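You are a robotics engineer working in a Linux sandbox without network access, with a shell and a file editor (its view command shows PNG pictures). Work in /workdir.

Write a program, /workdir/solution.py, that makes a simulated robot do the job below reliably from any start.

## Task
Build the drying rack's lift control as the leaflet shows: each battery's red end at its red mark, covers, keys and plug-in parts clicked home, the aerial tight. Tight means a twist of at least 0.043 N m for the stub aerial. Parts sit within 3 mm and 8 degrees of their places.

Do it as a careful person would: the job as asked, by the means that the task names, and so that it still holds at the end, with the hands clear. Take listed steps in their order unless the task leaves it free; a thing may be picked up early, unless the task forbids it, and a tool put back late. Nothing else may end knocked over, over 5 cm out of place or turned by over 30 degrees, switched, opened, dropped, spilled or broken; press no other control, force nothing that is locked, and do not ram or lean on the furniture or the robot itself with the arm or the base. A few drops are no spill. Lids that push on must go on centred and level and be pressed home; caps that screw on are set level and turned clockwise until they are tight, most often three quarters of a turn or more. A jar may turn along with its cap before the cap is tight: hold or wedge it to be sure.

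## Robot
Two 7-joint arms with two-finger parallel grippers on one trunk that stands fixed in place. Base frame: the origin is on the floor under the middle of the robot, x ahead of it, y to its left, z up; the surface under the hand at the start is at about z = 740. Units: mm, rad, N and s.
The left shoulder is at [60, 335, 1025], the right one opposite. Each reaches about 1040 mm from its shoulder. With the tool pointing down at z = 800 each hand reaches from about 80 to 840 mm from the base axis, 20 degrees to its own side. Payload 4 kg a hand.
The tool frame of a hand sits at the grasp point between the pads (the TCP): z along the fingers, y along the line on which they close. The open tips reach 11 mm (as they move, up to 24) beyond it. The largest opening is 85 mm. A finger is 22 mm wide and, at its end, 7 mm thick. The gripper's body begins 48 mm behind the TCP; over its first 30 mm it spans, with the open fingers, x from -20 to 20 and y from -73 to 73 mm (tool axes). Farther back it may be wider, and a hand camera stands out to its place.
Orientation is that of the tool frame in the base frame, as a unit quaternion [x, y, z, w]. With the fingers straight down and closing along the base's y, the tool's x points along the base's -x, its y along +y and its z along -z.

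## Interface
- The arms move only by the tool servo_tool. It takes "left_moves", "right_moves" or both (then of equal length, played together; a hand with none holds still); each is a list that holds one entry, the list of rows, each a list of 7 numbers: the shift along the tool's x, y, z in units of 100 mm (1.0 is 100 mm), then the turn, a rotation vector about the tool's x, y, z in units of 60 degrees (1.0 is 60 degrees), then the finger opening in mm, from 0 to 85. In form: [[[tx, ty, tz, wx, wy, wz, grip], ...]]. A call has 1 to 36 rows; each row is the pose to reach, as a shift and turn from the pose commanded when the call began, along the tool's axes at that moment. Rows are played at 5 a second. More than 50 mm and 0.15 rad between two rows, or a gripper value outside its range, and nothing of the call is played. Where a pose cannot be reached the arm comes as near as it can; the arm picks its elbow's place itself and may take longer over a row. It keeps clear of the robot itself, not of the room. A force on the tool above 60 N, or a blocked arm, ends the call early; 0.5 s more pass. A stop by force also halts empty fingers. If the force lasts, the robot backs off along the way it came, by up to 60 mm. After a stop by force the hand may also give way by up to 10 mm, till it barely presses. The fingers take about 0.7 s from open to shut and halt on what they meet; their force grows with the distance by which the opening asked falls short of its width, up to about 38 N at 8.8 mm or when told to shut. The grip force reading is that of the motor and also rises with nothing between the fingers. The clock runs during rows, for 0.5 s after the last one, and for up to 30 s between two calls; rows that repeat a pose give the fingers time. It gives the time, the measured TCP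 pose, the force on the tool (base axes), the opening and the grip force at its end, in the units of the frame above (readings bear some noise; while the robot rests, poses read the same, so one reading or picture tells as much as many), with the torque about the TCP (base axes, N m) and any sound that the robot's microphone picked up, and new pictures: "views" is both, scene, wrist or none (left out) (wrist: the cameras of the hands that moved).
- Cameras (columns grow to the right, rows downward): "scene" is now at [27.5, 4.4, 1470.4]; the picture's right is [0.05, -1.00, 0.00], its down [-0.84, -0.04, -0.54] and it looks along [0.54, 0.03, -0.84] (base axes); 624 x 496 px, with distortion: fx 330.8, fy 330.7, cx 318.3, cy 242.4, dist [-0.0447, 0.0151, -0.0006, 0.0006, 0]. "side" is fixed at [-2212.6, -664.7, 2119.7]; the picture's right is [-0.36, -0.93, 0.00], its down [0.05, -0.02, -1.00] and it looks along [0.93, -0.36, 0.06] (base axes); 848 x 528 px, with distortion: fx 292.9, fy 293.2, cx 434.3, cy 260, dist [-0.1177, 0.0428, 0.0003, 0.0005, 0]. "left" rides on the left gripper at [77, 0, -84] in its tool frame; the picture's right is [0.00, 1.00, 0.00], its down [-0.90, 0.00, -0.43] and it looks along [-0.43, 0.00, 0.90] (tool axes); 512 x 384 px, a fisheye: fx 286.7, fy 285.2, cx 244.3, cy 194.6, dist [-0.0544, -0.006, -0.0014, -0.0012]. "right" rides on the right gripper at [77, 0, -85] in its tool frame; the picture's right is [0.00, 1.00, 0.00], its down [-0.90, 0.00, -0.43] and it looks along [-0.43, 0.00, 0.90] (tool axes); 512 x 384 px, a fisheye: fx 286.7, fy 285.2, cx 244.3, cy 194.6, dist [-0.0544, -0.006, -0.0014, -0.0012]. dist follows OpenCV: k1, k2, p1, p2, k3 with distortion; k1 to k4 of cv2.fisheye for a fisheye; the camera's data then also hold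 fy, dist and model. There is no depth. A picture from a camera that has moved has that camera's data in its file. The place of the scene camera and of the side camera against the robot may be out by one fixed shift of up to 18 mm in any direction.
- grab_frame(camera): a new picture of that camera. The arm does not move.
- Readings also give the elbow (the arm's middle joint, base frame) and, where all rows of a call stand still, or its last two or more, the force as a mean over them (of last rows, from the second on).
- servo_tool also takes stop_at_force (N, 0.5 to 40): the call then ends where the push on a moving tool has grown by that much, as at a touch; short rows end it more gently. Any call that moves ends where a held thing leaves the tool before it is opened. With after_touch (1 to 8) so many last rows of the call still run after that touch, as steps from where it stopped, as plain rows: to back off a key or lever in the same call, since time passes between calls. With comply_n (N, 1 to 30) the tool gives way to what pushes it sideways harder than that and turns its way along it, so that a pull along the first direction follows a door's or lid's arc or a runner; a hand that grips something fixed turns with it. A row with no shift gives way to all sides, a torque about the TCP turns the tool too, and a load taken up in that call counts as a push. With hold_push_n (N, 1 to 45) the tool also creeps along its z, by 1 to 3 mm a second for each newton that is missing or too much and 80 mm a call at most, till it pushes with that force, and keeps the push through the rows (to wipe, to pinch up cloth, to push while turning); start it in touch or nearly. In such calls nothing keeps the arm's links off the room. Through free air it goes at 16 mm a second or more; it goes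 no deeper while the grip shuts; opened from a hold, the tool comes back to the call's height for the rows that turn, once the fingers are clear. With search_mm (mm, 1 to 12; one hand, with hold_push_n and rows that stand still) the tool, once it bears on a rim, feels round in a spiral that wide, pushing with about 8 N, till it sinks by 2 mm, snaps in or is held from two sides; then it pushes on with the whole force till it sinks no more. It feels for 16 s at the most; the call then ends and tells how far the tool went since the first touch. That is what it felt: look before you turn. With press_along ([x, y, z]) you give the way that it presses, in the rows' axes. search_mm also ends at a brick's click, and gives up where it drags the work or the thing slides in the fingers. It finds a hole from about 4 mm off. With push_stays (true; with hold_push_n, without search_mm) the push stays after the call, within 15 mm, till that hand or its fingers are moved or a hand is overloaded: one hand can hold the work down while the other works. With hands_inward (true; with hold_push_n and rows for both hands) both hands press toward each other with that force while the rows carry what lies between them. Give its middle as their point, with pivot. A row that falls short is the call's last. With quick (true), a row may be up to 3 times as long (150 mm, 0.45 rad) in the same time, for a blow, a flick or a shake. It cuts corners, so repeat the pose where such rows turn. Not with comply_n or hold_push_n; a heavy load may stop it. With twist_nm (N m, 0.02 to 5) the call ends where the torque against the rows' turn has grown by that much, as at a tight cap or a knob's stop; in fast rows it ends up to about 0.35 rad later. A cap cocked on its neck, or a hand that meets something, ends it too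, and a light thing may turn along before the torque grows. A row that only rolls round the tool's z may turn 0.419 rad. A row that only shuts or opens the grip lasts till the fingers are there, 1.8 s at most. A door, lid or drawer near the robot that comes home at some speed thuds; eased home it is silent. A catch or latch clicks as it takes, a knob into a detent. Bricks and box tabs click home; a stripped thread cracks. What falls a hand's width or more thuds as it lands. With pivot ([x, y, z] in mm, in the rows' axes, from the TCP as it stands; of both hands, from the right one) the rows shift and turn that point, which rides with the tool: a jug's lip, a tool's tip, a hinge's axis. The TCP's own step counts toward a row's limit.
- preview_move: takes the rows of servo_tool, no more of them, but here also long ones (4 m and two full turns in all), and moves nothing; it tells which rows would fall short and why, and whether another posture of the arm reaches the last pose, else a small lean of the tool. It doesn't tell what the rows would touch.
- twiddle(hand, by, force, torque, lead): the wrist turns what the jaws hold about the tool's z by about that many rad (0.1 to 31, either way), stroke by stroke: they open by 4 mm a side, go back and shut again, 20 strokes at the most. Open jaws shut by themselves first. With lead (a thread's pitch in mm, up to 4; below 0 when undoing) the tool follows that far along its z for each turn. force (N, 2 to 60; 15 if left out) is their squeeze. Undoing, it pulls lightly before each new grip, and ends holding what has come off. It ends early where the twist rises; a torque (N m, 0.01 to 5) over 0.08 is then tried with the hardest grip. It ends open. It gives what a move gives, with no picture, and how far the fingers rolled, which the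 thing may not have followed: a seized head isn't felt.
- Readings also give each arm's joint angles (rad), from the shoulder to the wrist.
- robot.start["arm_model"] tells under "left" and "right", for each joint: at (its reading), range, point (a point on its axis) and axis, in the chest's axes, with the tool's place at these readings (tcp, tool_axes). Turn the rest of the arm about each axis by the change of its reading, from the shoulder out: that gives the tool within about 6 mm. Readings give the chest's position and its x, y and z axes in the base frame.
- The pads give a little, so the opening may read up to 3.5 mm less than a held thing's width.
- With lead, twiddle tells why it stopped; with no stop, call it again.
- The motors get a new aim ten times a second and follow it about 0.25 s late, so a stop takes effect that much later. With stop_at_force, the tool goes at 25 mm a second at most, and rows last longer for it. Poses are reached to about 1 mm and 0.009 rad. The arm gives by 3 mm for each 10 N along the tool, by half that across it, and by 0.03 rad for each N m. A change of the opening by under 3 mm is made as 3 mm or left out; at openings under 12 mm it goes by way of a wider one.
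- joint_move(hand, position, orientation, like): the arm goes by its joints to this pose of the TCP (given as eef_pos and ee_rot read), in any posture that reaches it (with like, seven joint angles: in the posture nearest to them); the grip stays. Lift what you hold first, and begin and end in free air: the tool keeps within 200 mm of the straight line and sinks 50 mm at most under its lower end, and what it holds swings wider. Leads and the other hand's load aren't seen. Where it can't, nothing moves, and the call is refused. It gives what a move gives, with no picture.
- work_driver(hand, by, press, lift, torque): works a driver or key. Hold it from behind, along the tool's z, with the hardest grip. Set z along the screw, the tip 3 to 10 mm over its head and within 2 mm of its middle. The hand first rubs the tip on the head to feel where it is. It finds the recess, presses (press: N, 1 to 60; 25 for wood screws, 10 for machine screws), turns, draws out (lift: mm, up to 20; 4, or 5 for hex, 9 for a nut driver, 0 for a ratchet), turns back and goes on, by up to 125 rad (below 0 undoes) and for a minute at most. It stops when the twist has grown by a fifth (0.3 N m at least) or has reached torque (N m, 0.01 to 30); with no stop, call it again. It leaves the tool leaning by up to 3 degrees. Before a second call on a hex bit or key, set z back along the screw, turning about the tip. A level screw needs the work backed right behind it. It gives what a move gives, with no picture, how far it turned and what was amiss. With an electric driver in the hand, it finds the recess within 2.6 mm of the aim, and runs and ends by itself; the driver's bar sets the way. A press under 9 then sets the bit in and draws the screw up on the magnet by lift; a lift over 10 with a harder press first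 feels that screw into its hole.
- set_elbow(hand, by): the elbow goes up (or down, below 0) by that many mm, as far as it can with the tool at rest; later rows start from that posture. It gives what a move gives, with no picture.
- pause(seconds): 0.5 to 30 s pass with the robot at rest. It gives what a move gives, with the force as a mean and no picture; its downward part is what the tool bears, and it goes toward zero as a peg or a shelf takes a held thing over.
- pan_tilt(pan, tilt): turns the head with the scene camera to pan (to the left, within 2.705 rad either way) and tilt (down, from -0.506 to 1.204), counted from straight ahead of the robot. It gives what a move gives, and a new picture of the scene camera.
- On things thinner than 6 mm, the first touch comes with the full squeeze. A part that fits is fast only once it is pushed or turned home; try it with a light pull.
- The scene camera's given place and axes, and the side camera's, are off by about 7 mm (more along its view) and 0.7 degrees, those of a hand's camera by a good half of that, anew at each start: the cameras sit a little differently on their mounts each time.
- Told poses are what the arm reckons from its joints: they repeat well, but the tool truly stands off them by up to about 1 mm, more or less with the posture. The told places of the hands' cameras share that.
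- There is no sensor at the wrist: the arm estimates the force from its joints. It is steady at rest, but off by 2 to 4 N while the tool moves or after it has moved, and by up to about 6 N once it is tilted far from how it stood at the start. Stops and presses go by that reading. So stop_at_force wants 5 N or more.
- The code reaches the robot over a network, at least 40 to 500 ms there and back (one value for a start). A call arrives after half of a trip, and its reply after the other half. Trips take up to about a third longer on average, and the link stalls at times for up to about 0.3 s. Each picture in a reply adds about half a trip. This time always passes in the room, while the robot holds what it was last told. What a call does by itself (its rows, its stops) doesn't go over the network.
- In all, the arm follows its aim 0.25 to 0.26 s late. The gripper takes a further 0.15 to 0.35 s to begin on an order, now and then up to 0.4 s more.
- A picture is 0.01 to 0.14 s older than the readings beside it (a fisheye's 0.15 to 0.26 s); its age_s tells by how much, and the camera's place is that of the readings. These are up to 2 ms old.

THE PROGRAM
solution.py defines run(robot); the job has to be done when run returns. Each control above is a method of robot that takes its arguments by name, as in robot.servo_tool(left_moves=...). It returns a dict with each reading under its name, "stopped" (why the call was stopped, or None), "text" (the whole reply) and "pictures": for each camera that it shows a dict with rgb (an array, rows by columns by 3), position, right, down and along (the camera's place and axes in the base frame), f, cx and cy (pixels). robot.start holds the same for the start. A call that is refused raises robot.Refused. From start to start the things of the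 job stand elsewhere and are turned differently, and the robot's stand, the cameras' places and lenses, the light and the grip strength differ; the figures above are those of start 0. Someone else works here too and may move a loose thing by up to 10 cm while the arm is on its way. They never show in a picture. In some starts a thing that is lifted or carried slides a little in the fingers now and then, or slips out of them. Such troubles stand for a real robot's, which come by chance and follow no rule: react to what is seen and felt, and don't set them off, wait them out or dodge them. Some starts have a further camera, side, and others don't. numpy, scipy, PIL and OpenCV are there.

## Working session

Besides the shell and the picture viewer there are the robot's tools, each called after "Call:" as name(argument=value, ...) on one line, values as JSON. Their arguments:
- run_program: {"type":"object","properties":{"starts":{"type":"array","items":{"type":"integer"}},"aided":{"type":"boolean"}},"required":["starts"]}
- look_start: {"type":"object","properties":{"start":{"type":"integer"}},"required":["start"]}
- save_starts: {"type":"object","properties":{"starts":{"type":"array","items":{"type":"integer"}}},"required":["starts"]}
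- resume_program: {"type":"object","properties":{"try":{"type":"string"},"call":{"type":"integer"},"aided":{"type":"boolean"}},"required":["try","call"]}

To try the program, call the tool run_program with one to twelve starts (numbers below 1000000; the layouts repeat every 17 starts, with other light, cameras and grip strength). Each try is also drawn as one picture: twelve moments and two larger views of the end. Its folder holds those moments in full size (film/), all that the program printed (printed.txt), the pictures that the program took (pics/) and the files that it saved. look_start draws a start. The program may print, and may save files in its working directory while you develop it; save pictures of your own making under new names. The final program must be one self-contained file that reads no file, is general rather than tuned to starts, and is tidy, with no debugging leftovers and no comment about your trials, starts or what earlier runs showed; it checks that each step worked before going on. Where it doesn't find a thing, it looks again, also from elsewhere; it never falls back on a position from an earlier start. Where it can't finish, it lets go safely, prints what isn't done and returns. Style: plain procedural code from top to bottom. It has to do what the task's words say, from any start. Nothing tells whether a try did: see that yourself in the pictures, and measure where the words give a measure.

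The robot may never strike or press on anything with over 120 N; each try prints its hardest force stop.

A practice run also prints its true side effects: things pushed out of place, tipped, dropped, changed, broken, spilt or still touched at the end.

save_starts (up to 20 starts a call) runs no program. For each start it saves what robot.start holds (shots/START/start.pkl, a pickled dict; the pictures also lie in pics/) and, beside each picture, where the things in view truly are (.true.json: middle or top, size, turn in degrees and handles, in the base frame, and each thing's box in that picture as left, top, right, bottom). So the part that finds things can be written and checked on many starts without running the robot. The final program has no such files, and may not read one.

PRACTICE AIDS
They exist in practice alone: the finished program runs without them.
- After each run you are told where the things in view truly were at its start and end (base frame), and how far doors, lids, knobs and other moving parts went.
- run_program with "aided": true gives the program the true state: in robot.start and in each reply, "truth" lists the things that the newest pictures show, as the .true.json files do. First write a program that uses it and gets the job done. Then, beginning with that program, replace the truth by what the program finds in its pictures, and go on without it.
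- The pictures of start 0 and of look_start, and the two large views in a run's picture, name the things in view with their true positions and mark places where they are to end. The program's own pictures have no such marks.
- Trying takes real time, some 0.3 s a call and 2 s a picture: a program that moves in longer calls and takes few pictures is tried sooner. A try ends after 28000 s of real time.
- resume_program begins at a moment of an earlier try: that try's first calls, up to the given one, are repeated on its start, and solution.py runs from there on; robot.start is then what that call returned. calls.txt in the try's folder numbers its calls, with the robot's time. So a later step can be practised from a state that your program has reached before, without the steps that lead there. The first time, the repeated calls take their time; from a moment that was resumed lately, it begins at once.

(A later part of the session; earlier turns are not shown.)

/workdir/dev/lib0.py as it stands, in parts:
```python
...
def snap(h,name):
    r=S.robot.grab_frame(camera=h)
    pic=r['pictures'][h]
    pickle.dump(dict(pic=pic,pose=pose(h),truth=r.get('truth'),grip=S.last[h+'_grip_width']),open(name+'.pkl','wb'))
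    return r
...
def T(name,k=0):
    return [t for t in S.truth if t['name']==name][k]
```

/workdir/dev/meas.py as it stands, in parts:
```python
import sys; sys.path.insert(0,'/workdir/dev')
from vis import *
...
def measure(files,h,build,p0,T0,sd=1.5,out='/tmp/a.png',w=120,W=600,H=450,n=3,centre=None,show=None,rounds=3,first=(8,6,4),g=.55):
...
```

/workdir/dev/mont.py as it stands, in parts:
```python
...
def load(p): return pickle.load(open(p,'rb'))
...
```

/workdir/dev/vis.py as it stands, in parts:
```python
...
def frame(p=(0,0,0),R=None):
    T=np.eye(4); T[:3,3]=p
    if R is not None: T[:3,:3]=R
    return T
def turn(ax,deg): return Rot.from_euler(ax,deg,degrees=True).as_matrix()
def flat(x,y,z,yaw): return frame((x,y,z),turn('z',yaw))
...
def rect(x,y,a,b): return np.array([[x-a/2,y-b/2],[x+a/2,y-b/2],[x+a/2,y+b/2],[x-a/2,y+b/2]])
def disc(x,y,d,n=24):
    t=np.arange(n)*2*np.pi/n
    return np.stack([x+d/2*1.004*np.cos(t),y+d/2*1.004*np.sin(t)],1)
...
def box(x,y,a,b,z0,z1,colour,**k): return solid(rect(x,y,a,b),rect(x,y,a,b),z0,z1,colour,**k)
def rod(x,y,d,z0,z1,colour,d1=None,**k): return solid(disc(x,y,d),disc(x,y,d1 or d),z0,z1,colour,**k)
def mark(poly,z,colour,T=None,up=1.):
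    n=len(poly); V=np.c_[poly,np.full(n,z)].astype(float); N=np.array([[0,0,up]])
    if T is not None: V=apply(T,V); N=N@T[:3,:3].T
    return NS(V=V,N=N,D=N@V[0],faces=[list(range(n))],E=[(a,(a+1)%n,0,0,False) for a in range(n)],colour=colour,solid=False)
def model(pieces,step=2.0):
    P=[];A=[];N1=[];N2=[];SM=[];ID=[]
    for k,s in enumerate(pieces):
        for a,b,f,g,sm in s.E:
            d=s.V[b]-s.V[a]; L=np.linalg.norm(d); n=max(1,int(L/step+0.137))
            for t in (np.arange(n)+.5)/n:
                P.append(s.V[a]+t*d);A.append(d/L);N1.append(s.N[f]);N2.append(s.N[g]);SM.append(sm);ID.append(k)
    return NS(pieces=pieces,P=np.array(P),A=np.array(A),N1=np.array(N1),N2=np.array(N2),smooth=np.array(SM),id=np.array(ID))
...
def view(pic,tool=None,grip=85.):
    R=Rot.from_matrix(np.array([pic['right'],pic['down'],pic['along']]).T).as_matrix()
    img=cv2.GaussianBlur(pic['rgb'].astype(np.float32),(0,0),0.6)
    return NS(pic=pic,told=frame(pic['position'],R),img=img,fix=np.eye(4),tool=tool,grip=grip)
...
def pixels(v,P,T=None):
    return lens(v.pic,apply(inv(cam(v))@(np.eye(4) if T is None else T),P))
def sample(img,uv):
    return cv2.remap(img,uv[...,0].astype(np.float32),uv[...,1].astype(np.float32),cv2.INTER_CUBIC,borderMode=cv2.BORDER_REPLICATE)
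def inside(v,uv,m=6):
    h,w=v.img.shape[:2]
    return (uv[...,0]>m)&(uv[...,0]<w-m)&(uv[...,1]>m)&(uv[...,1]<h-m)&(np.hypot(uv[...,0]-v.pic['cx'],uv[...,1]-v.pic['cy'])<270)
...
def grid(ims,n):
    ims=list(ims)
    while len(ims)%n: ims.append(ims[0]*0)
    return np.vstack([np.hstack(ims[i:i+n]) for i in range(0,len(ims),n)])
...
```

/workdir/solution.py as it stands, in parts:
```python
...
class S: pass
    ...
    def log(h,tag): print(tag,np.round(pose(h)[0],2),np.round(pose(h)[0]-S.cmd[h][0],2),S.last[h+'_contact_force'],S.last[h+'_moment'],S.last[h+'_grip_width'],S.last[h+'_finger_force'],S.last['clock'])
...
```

View /tmp/a.png

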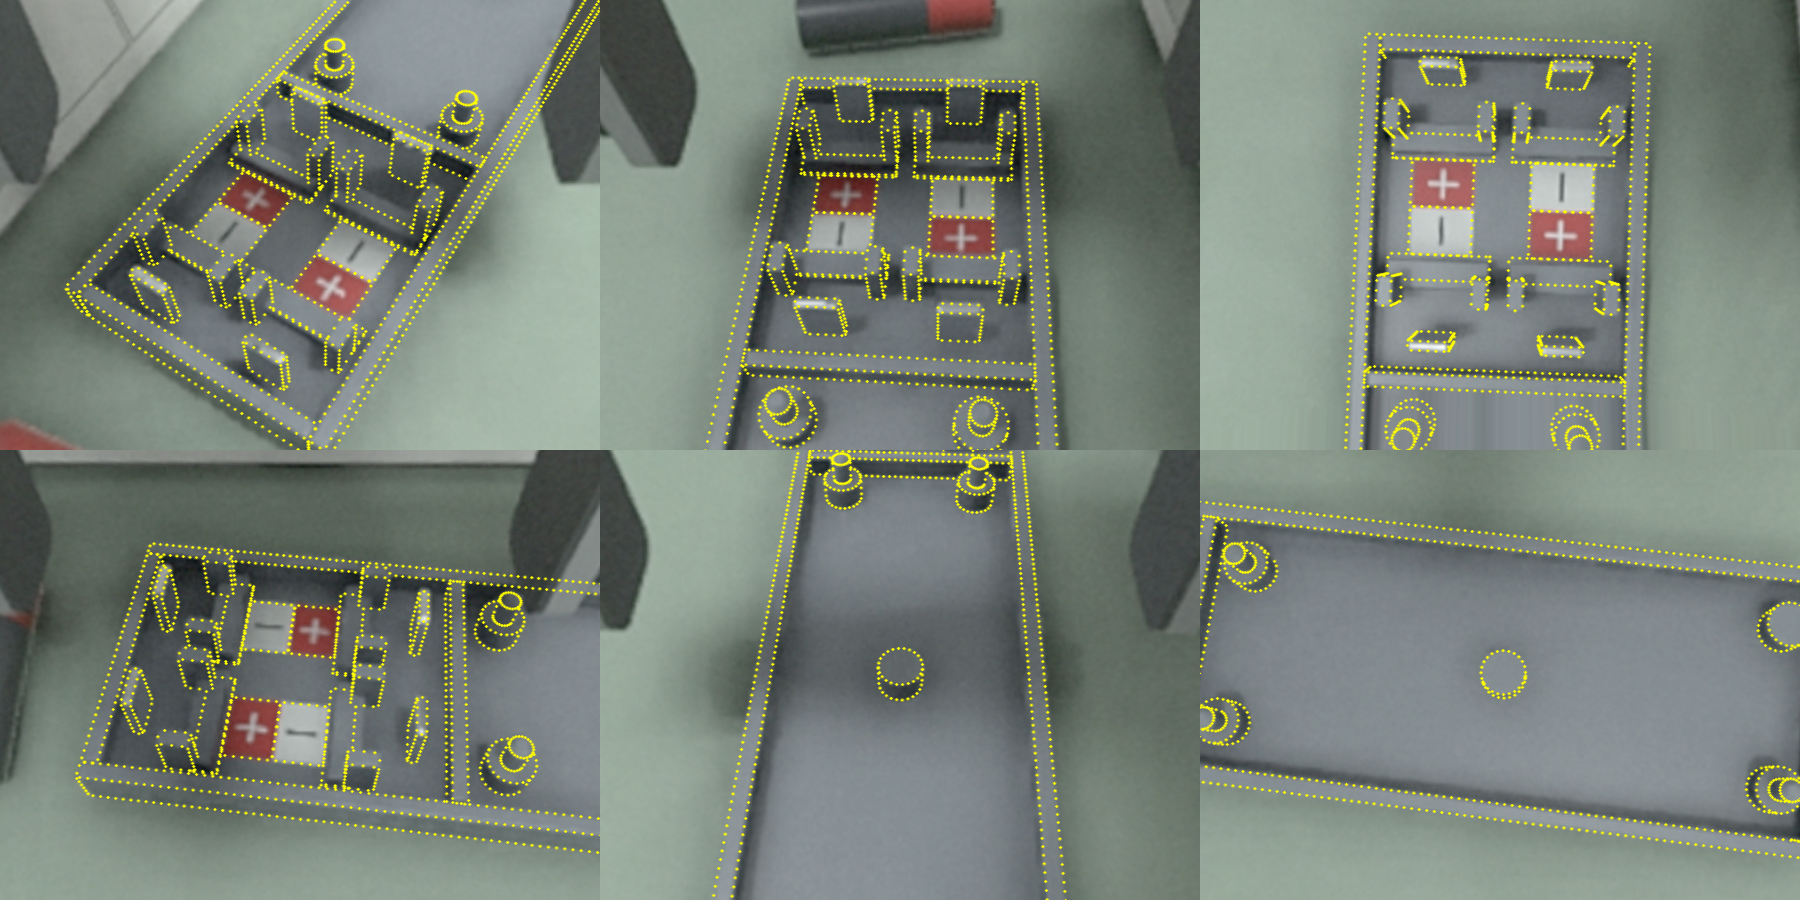

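```bash
cd /workdir; cat > dev/m_board.py <<'EOF'
from meas import *
def build(p):
    s=[box(0,0,p.L,p.W,-p.t,0,'g')]
    for k in range(4):
        x=p.kx+(k-1.5)*p.pitch
        s+=[box(x,p.ky,p.sb,p.sb,0,p.sh,'k'),box(x,p.ky,p.st,p.st,p.sh,p.sz,'w')]
    for x,y in ((-p.hx,p.hy),(-p.hx,-p.hy),(p.hx,-p.hy)): s+=[mark(disc(x,y,p.hd),0,'k')]
    s+=[rod(p.ax,p.ay,p.ad,0,p.ah,'y'),rod(p.ax,p.ay,p.ad2,p.ah,p.ah2,'y',d1=p.ad3)]
    s+=[rod(p.wx,p.wy,p.wd,0,p.wh,'y'),rod(p.wx,p.wy,p.wd2,p.wh,p.wh2,'y')]
    s+=[box(p.r0,p.ry,p.rw,p.rw,0,p.rh,'y'),box(p.r1,p.ry,p.rw,p.rw,0,p.rh,'y'),rod(p.bx,p.by,p.bd,0,p.bh,'y')]
    return model(s,1.2)
p0=dict(L=122,W=49,t=2,kx=0,pitch=24,ky=-11.5,sb=10,sh=4,st=5,sz=11,hx=56.3,hy=16.6,hd=5,ax=-40,ay=12.5,ad=9,ah=16,ad2=6,ad3=4,ah2=24,wx=47,wy=12.5,wd=12,wh=6,wd2=5,wh2=24,r0=-17,r1=1,ry=12.5,rw=3,rh=5,bx=21,by=12.5,bd=4,bh=5)
D='runs/004_start0/'
measure(sorted(glob.glob(D+'board*')),'left',build,p0,flat(308,53,742,-72),show=[0,2,4,6,3,7],w=135,W=900,H=520,n=2,rounds=4,first=(12,10,8,6,4))
EOF
time python3 dev/m_board.py
```

```text
pose [-0.59 -0.16  0.07 -0.27 -0.08  0.81]
{'L': 122.2, 'W': 49.2, 't': 2.8, 'kx': -0.0, 'pitch': 24.1, 'ky': -11.6, 'sb': 9.8, 'sh': 4.8, 'st': 4.5, 'sz': 13.1, 'hx': 56.2, 'hy': 16.5, 'hd': 5.3, 'ax': -40.2, 'ay': 12.5, 'ad': 9.9, 'ah': 12.7, 'ad2': 6.2, 'ad3': 4.6, 'ah2': 21.3, 'wx': 47.1, 'wy': 12.5, 'wd': 11.0, 'wh': 8.0, 'wd2': 5.5, 'wh2': 21.5, 'r0': -17.1, 'r1': 0.8, 'ry': 12.6, 'rw': 2.5, 'rh': 3.7, 'bx': 21.2, 'by': 12.4, 'bd': 2.4, 'bh': 3.3}
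real	0m7.159s
user	0m8.028s
sys	0m0.272s
```

View /tmp/a.png

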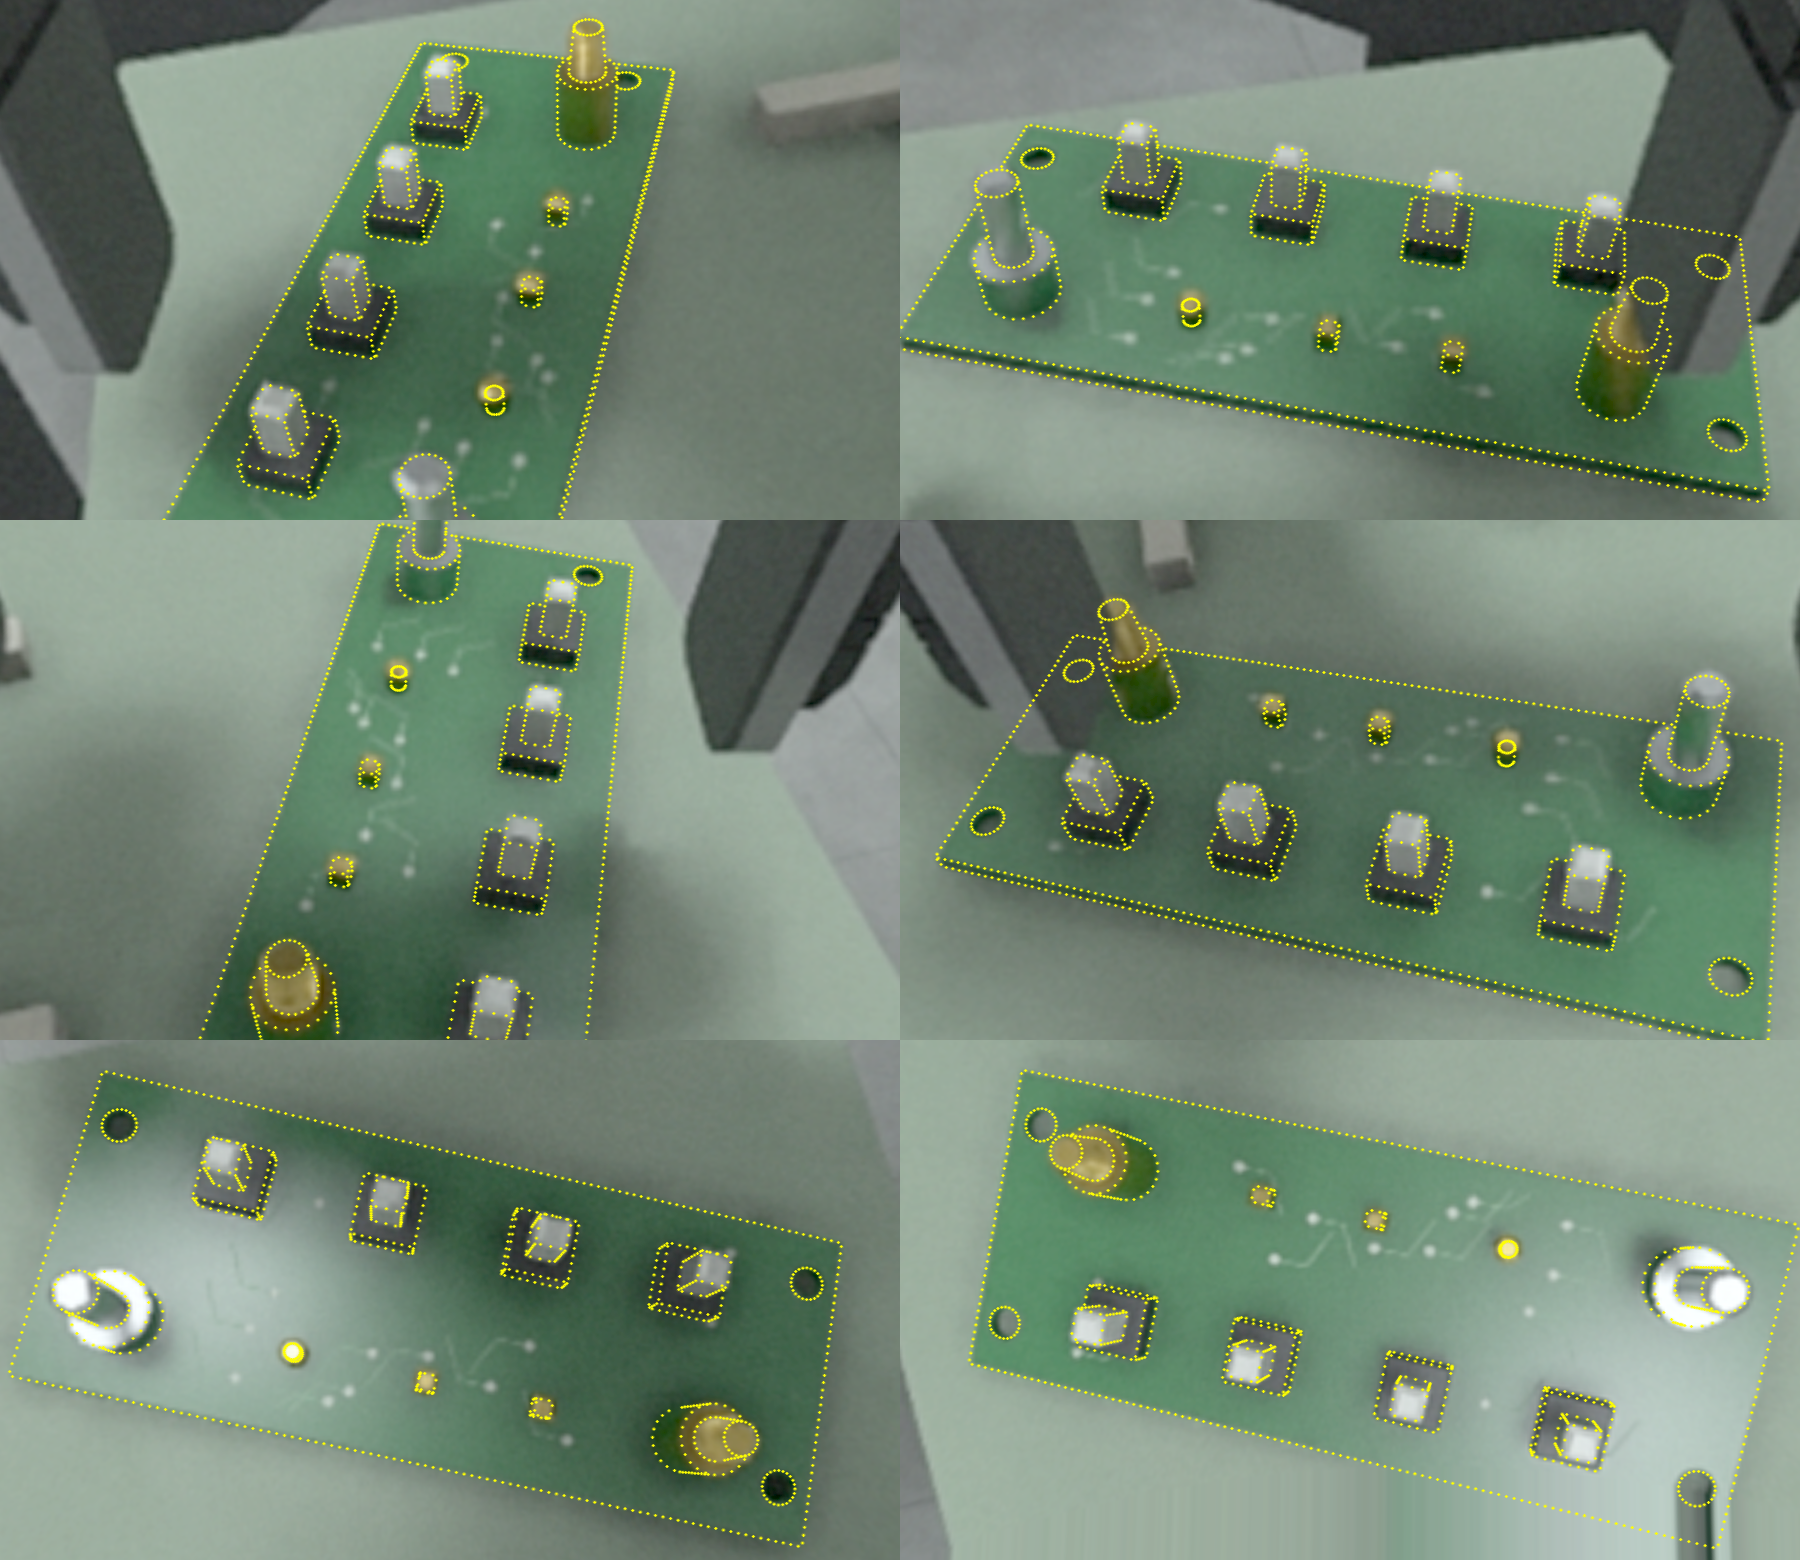

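```bash
cd /workdir; cat > dev/m_small.py <<'EOF'
from meas import *
D='runs/004_start0/'; G=lambda s: sorted(glob.glob(D+s+'*pkl'))
K=dict(w=40,W=300,H=300,n=6,rounds=3,first=(10,8,6,4),centre=lambda v:[0,0,0.])
measure(G('blue'),'right',lambda p:model([box(0,0,p.a,p.a,-p.h/2,p.h/2,'b'),mark(rect(0,0,p.s,p.s),-p.h/2,'k',up=-1.)],1),dict(a=16,h=21,s=5.3),frame((541,-172,748),turn('z',-97)@turn('x',90)),out='/tmp/1.png',**K)
measure(G('radio'),'right',lambda p:model([box(0,0,p.L,p.W,-4.7,p.h-4.7,'b'),mark(rect(0,0,p.a,p.b),p.h-4.7,'k')],1),dict(L=30,W=14,h=9.3,a=15,b=10),flat(442,-130,744.7,-6),out='/tmp/2.png',**K)
measure(G('buzzer'),'left',lambda p:model([rod(0,0,p.d,-5,p.h-5,'b'),rod(0,0,p.d,p.h-5,p.h2-5,'b',d1=p.d2),mark(disc(0,0,p.s),p.h2-5,'k')],1),dict(d=14,h=8,h2=9.8,d2=10,s=3),flat(385,-53,745,0),out='/tmp/3.png',**K)
measure(G('wheel'),'right',lambda p:model([rod(0,0,p.d,-7.5,p.h-7.5,'b')],1),dict(d=20,h=14.5),flat(598,-154,747.5,0),out='/tmp/4.png',**K)
K['w']=60
measure(G('aerial'),'right',lambda p:model([rod(0,0,p.d,-24,p.h-24,'b'),rod(0,0,p.d1,p.h-24,p.h2-24,'b',d1=p.d2),rod(0,0,p.d2,p.h2-24,p.h3-24,'b',d1=p.d3)],1),dict(d=18.5,d1=18,h=16,h2=22,d2=9.5,d3=7,h3=47.5),frame((641,-105,747),turn('z',97)@turn('x',-96)),out='/tmp/5.png',**K)
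measure(G('bat_'),'left',lambda p:model([rod(0,0,p.d,p.z0,p.z1,'b'),rod(0,0,p.d,p.z1,p.z2,'b')],1),dict(d=14,z0=-25,z1=9,z2=24),frame((501,151,747),turn('z',48)@turn('y',90)),out='/tmp/6.png',**K)
im=[cv2.imread('/tmp/%d.png'%k) for k in range(1,7)]
cv2.imwrite('/tmp/a.png',np.vstack([im[0],im[1],np.hstack([im[2][:,:900],im[3][:,:900]]),np.hstack([im[4][:,:1200],im[5][:,:600]])]))
EOF
time python3 dev/m_small.py
```

```text
pose [ -0.23   1.39  -2.68  -0.29   0.02 -21.77]
{'a': 16.3, 'h': 20.9, 's': 4.7}
pose [-0.41 -0.58  0.55  0.07 -0.06  0.35]
{'L': 29.5, 'W': 13.8, 'h': 9.3, 'a': 15.9, 'b': 9.9}
pose [-0.4  -0.12 -0.59  0.05  0.02 -0.24]
{'d': 13.9, 'h': 7.6, 'h2': 9.8, 'd2': 11.6, 's': 2.4}
pose [ 0.21  0.68 -0.21 -0.22 -0.12 -0.77]
{'d': 19.8, 'h': 14.3}
pose [ 1.71 -1.81 -0.53 -0.02 -0.12 -0.04]
{'d': 18.9, 'd1': 15.8, 'h': 16.4, 'h2': 21.9, 'd2': 8.9, 'd3': 6.8, 'h3': 47.8}
pose [ 2.34  0.72  0.16 -0.07 -0.12  0.15]
{'d': 13.7, 'z0': -24.7, 'z1': 8.7, 'z2': 24.7}
real	0m2.329s
user	0m2.374s
sys	0m0.137s
```

View /tmp/a.png

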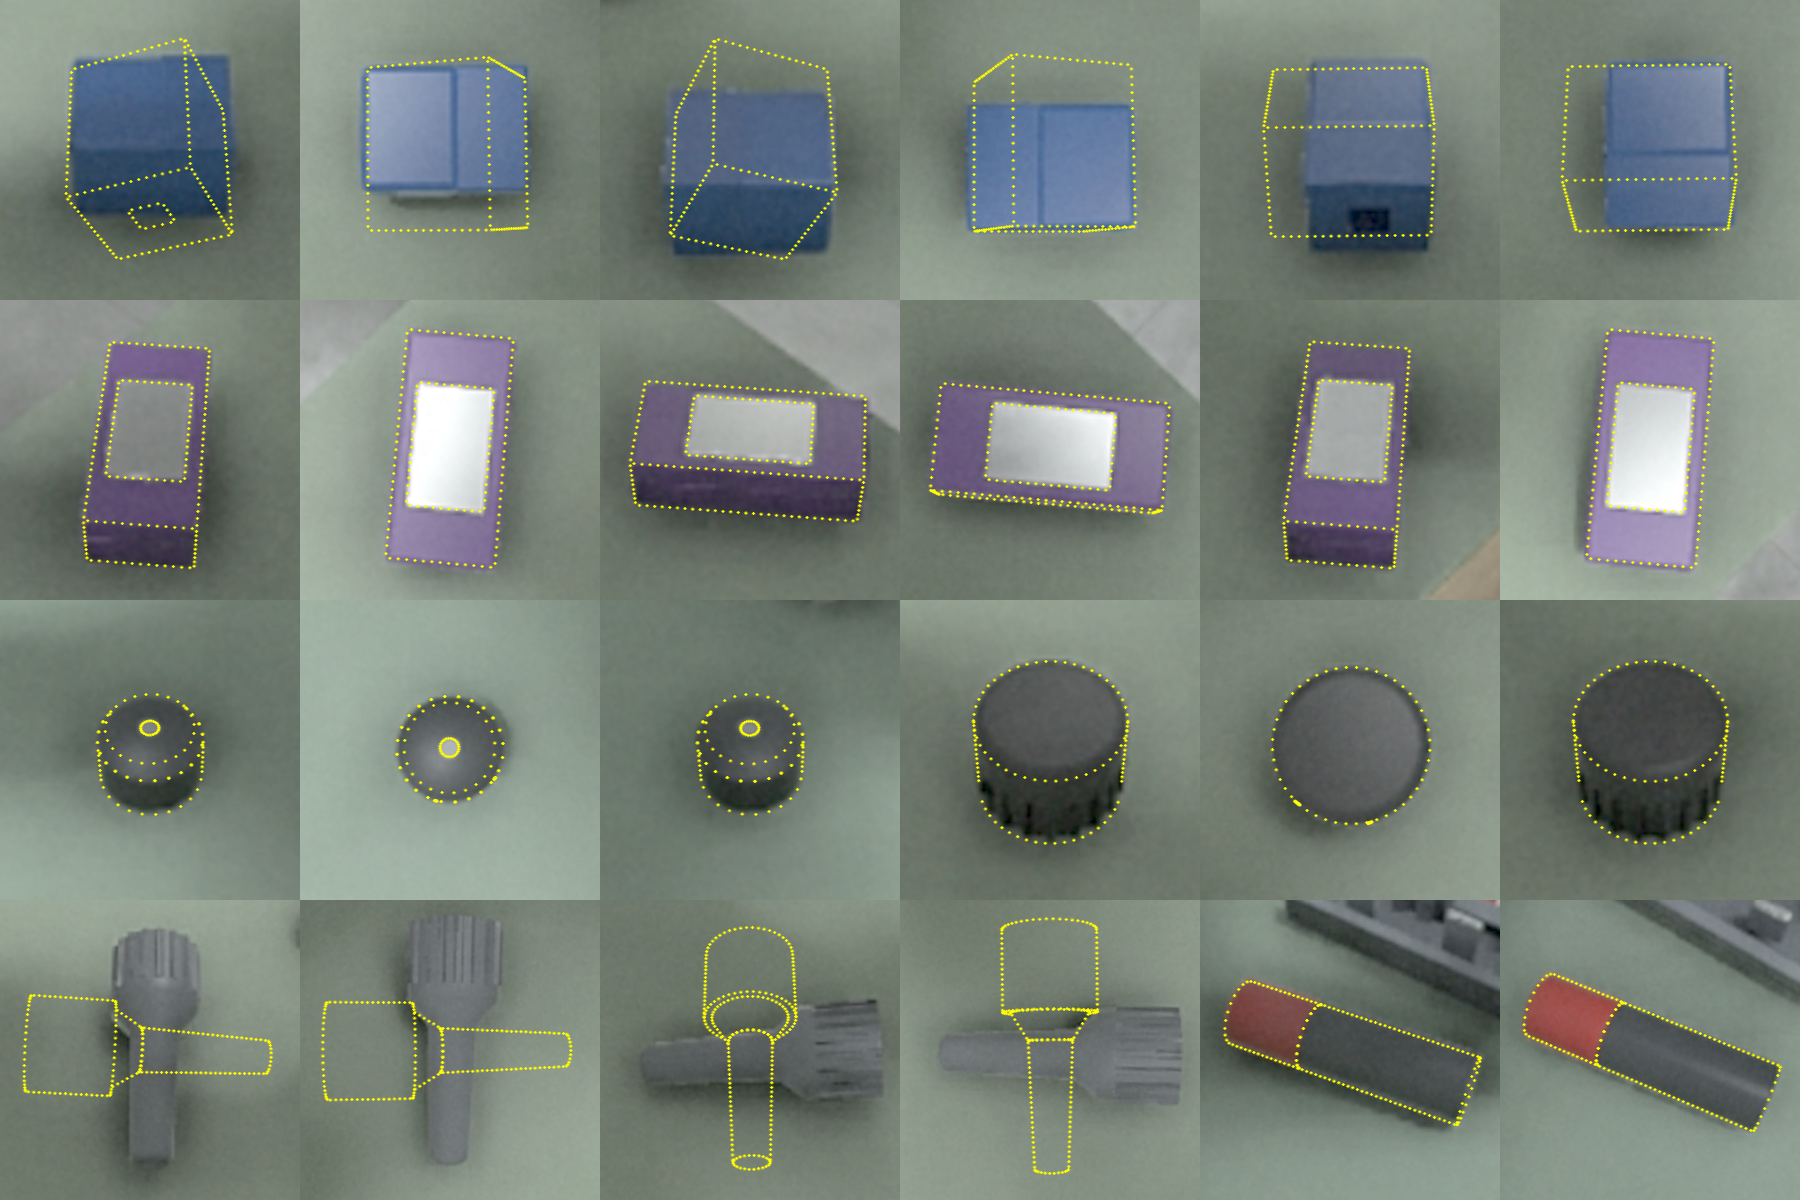

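```bash
cd /workdir; sed -i "s/turn('z',-97)@turn('x',90)/turn('z',-97)@turn('y',90)/; s/turn('z',97)@turn('x',-96)/turn('z',97)@turn('y',99)/; s/dict(d=18.5,d1=18,h=16,h2=22,d2=9.5,d3=7,h3=47.5),frame((641,-105,747)/dict(d=18,d1=18,h=18,h2=23,d2=9.5,d3=7,h3=47.5),frame((641,-105,747.5)/" dev/m_small.py; python3 dev/m_small.py; python3 -c "
import cv2,numpy as np
cv2.imwrite('/tmp/a.png',np.vstack([cv2.imread('/tmp/1.png'),cv2.imread('/tmp/5.png')]))"
```

```text
pose [-0.19  0.17 -0.21 -0.1   0.2   0.13]
{'a': 15.7, 'h': 20.8, 's': 5.1}
pose [-0.41 -0.58  0.55  0.07 -0.06  0.35]
{'L': 29.5, 'W': 13.8, 'h': 9.3, 'a': 15.9, 'b': 9.9}
pose [-0.4  -0.12 -0.59  0.05  0.02 -0.24]
{'d': 13.9, 'h': 7.6, 'h2': 9.8, 'd2': 11.6, 's': 2.4}
pose [ 0.21  0.68 -0.21 -0.22 -0.12 -0.77]
{'d': 19.8, 'h': 14.3}
pose [-0.35  0.13  0.46  1.36  0.03  1.07]
{'d': 18.2, 'd1': 14.4, 'h': 16.5, 'h2': 22.3, 'd2': 9.8, 'd3': 8.4, 'h3': 47.4}
pose [ 2.34  0.72  0.16 -0.07 -0.12  0.15]
{'d': 13.7, 'z0': -24.7, 'z1': 8.7, 'z2': 24.7}
```

View /tmp/a.png

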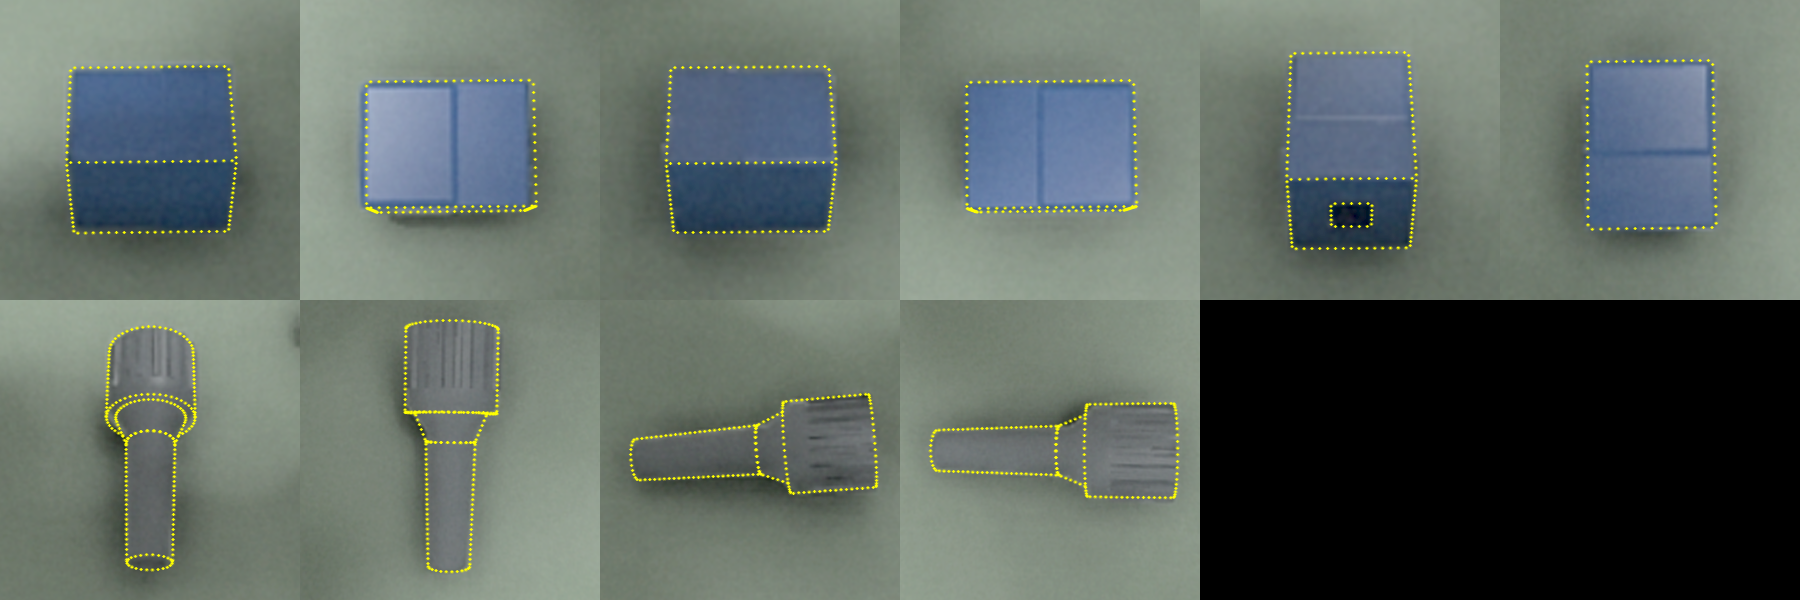

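```bash
cd /workdir; cat > dev/t1.py <<'EOF'
import sys; sys.path.insert(0,'/workdir/dev')
from vis import *
import json
ims=[]
for i in range(17):
    d=pickle.load(open(f'shots/{i}/start.pkl','rb')); T={}
    for c in ['scene','left','right']:
        for t in json.load(open(f'shots/{i}/pics/000_{c}.true.json'))['things']: T[(t['name'],tuple(t['centre']))]=t
    S=2.4
    y,x=np.meshgrid(450-np.arange(375)*S,1000-np.arange(375)*S); P=np.stack([x,y,np.full_like(x,740)],-1)
    out=np.zeros((375,375,3),np.uint8); best=np.full((375,375),1e9)
    for h in ('left','right'):
        v=view(d['pictures'][h]); uv=pixels(v,P); ok=inside(v,uv); im=sample(v.pic['rgb'][...,::-1].copy(),uv)
        r=np.linalg.norm(uv-[244,170],axis=-1)+1e9*~ok+300*((uv[...,1]>240)&(np.abs(uv[...,0]-244)>75))
        out[r<best]=im[r<best]; best=np.minimum(best,r)
        L=np.log(v.img+4); g=L[...,1]-(L[...,0]+L[...,2])/2; rb=L[...,0]-L[...,2]
        H=cv2.GaussianBlur(np.histogram(g[v.img.max(2)>40],60,(-.2,.4))[0].astype(np.float32)[None],(0,0),1)[0]
        pk=[round(-.2+.01*k+.005,2) for k in range(1,59) if H[k]>H[k-1] and H[k]>=H[k+1] and H[k]>1500]
        m=(g>pk[-1]-.03)&(g<pk[-1]+.03)&(v.img.max(2)>40)
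        print(i,h[0],pk,np.median(v.img[m],0).astype(int),end=' | ')
    print()
    for s in (335,-335): cv2.circle(out,(int((450-s)/S),int(940/S)),int(725/S),(0,255,255),1)
    for t in T.values(): cv2.circle(out,(int((450-t['centre'][1])/S),int((1000-t['centre'][0])/S)),2,(255,0,255),-1)
    cv2.putText(out,str(i),(5,25),0,.8,(0,0,255),2); ims.append(out)
cv2.imwrite('/tmp/a.png',grid(ims,5))
EOF
python3 dev/t1.py
```

```text
0 l [0.04, 0.17] [ 99 120 102] | 0 r [0.03, 0.16] [106 124 103] | 
1 l [0.01, 0.12] [103 116 100] | 1 r [0.02, 0.15] [ 97 113  97] | 
2 l [0.03, 0.16] [103 121 104] | 2 r [0.02, 0.16] [112 134 116] | 
3 l [0.01, 0.14] [121 143 128] | 3 r [0.02, 0.15] [130 163 153] | 
4 l [0.03, 0.15] [123 149 132] | 4 r [0.04, 0.16] [123 153 137] | 
5 l [0.04, 0.16] [103 128 112] | 5 r [0.03, 0.16] [107 122 100] | 
6 l [0.01, 0.11] [129 152 141] | 6 r [-0.01, 0.1] [166 178 154] | 
7 l [0.02, 0.15] [114 136 119] | 7 r [0.01, 0.15] [118 137 118] | 
8 l [0.01, 0.15] [112 130 112] | 8 r [0.01, 0.15] [138 159 134] | 
9 l [0.01, 0.12] [134 150 129] | 9 r [0.01, 0.14] [119 139 123] | 
10 l [0.02, 0.14] [101 121 108] | 10 r [-0.01, 0.12] [ 96 113 102] | 
11 l [0.03, 0.16] [120 135 108] | 11 r [0.02, 0.16] [108 120  95] | 
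12 l [0.01, 0.14] [115 129 107] | 12 r [0.03, 0.16] [ 99 115  96] | 
13 l [0.02, 0.15] [104 122 106] | 13 r [0.01, 0.14] [115 130 111] | 
14 l [0.04, 0.16] [131 155 133] | 14 r [0.03, 0.16] [140 163 140] | 
15 l [0.01, 0.14] [ 98 116 103] | 15 r [0.02, 0.15] [104 125 111] | 
16 l [0.02, 0.14] [126 134 106] | 16 r [0.04, 0.17] [117 131 102] | 
```

View /tmp/a.png

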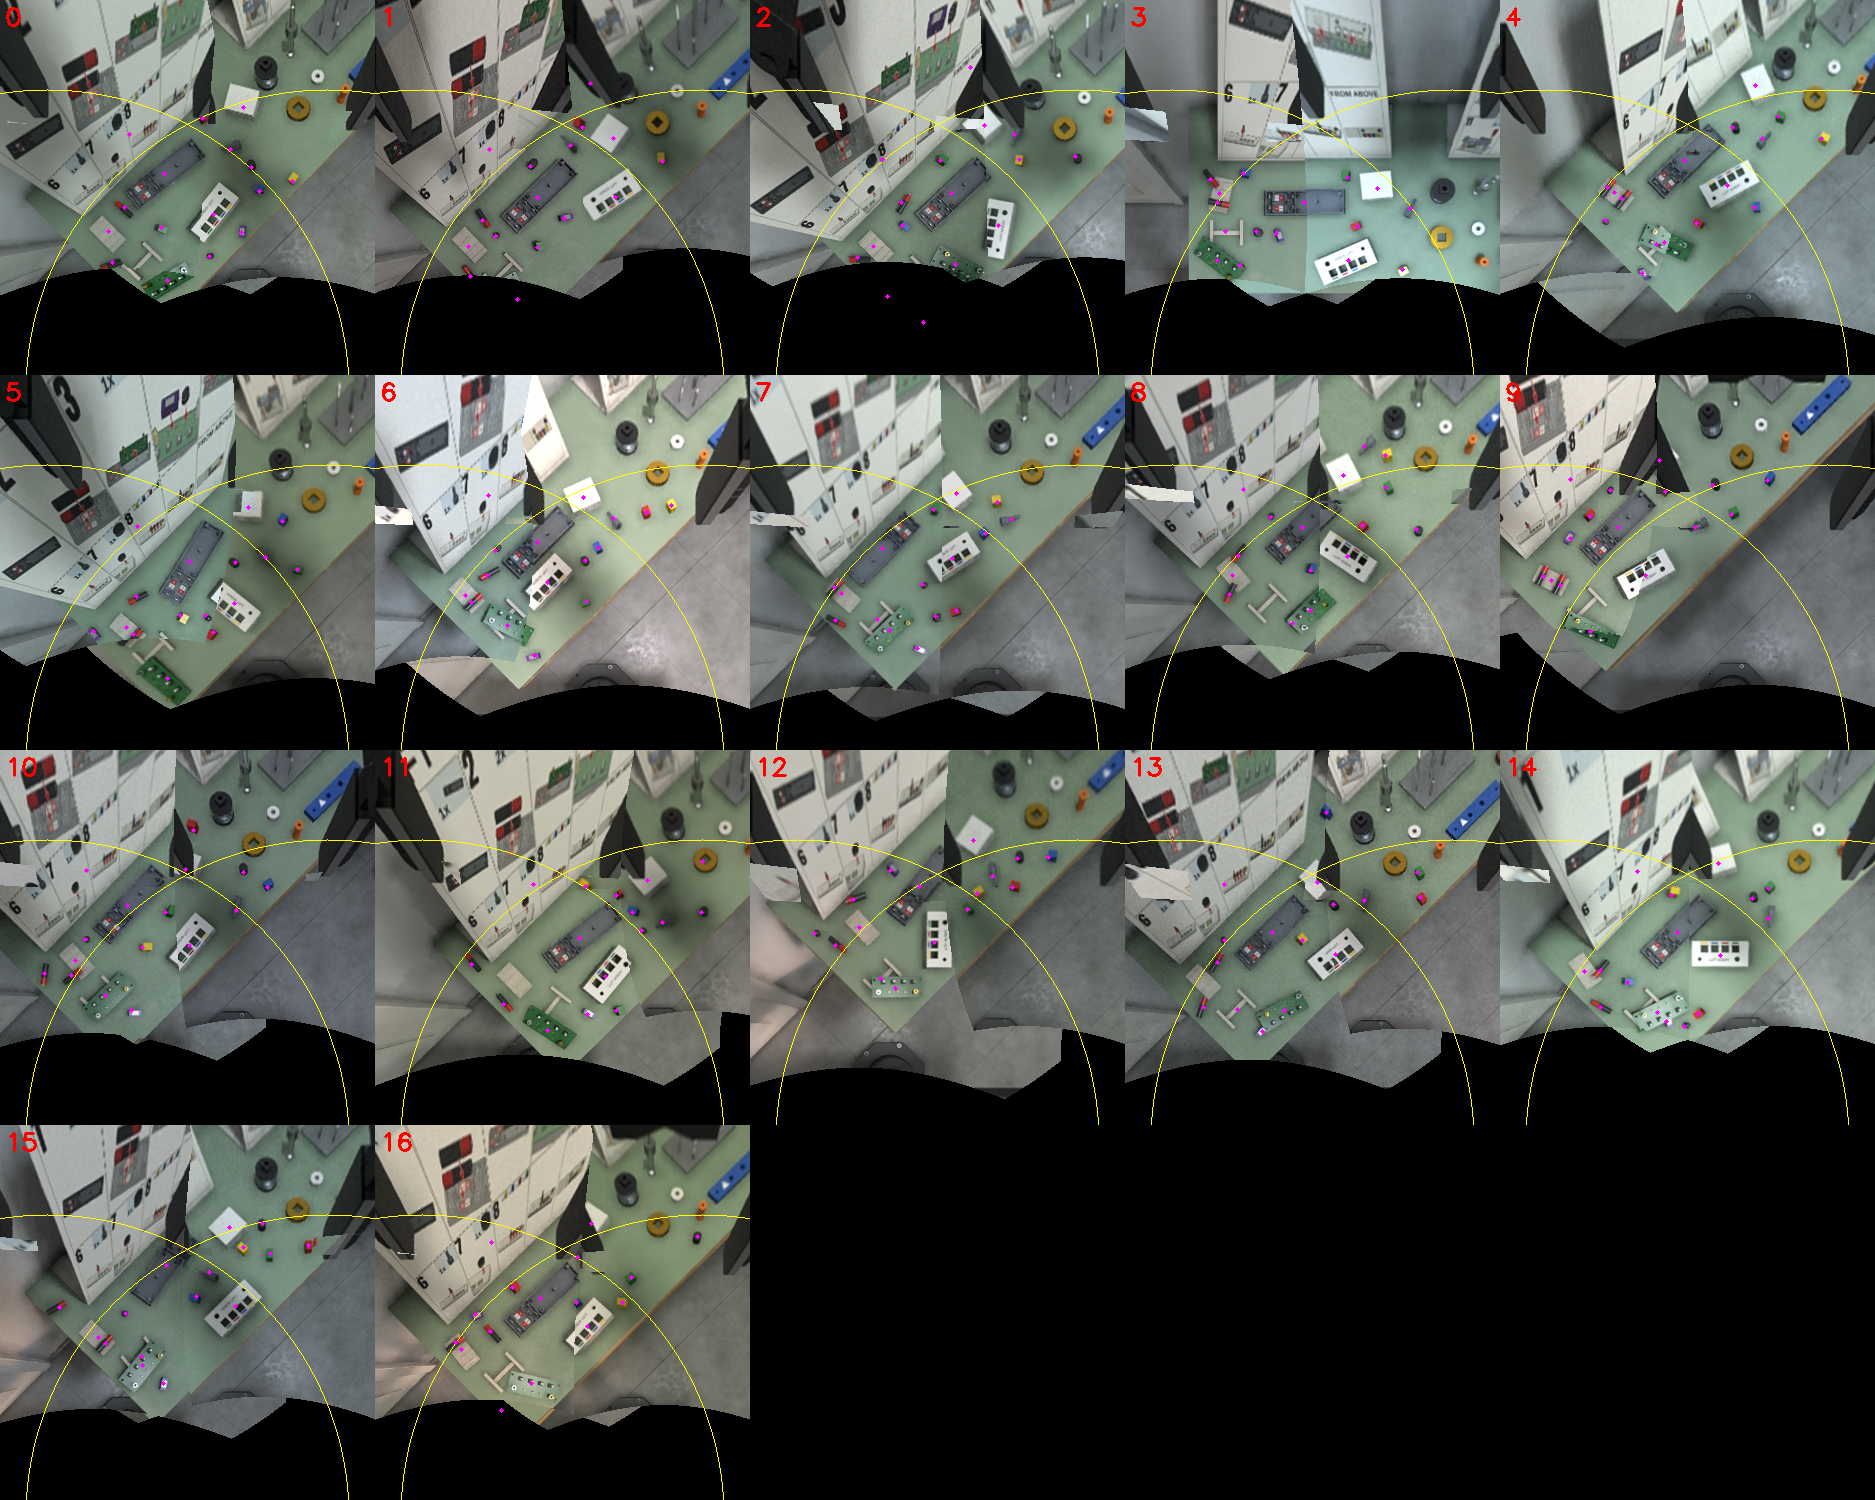

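```bash
cd /workdir; python3 - <<'EOF'
import json,numpy as np
for i in range(17):
    T={}
    for c in ['scene','left','right']:
        for t in json.load(open(f'shots/{i}/pics/000_{c}.true.json'))['things']: T[(t['name'],tuple(t['centre']))]=t
    L=[t for t in T.values() if 'leaflet' not in t['name']]
    def pts(t):
        a,b=t['size'][:2]
        if 'aerial' in t['name']: a,b=48,14
        if 'key' in t['name']: a=21
        u,v=np.meshgrid(np.linspace(-a/2,a/2,25),np.linspace(-b/2,b/2,11)); y=np.radians(t['yaw'])
        return np.stack([u*np.cos(y)-v*np.sin(y),u*np.sin(y)+v*np.cos(y)],-1).reshape(-1,2)+t['centre'][:2]
    s=''
    for a in range(len(L)):
        for b in range(a):
            d=np.linalg.norm(pts(L[a])[:,None]-pts(L[b])[None],axis=2).min()
            if d<18 and not ('rest' in L[a]['name']+L[b]['name']): s+=' %s/%s %.0f;'%(L[a]['name'][:12],L[b]['name'][:12],d)
    odd=[(t['name'],t['centre'],t['tilt']) for t in L if any(k in t['name'] for k in('radio','buzzer','wheel','key','cover')) and (t['tilt'] not in(0,90) or t['foot_top_z'][0]!=740 or ('key' in t['name'])!=(t['tilt']==90))]
    far=[(t['name'][:9],int(min(np.hypot(t['centre'][0]-60,t['centre'][1]-y) for y in(335,-335)))) for t in L]
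    print(i,len(L),s,odd,[f for f in far if f[1]>715])
EOF
```

```text
0 15  battery/control back 15; [] [('red key c', 720)]
1 15  buzzer/battery 17; [] [('blue key ', 786)]
2 15  blue key cap/battery 16; [] [('red key c', 819)]
3 16  buzzer/circuit boar 0; [] []
4 16  [] [('battery c', 754)]
5 15  yellow key c/control back 16; [] []
6 15  battery/control back 16; battery cove/control back 12; [] []
7 16  [] [('battery c', 716)]
8 15  radio module/circuit boar 0; [] [('battery c', 746), ('stub aeri', 797), ('yellow ke', 763)]
9 15  yellow key c/battery cove 18; [] [('battery c', 782), ('dimmer wh', 727), ('yellow ke', 718)]
10 15  [] [('battery c', 732), ('red key c', 813)]
11 15  [] []
12 16  yellow key c/stub aerial 16; [] [('battery c', 763)]
13 15  radio module/circuit boar 0; [('radio module', [324.0, 119.0, 745.0], 1)] [('blue key ', 845)]
14 15  radio module/circuit boar 0; control face/control back 16; [('radio module', [349.0, 51.0, 745.0], 1)] [('battery c', 717)]
15 16  [] [('battery c', 732), ('dimmer wh', 720)]
16 15  stub aerial/control back 13; [] [('battery c', 751)]
```

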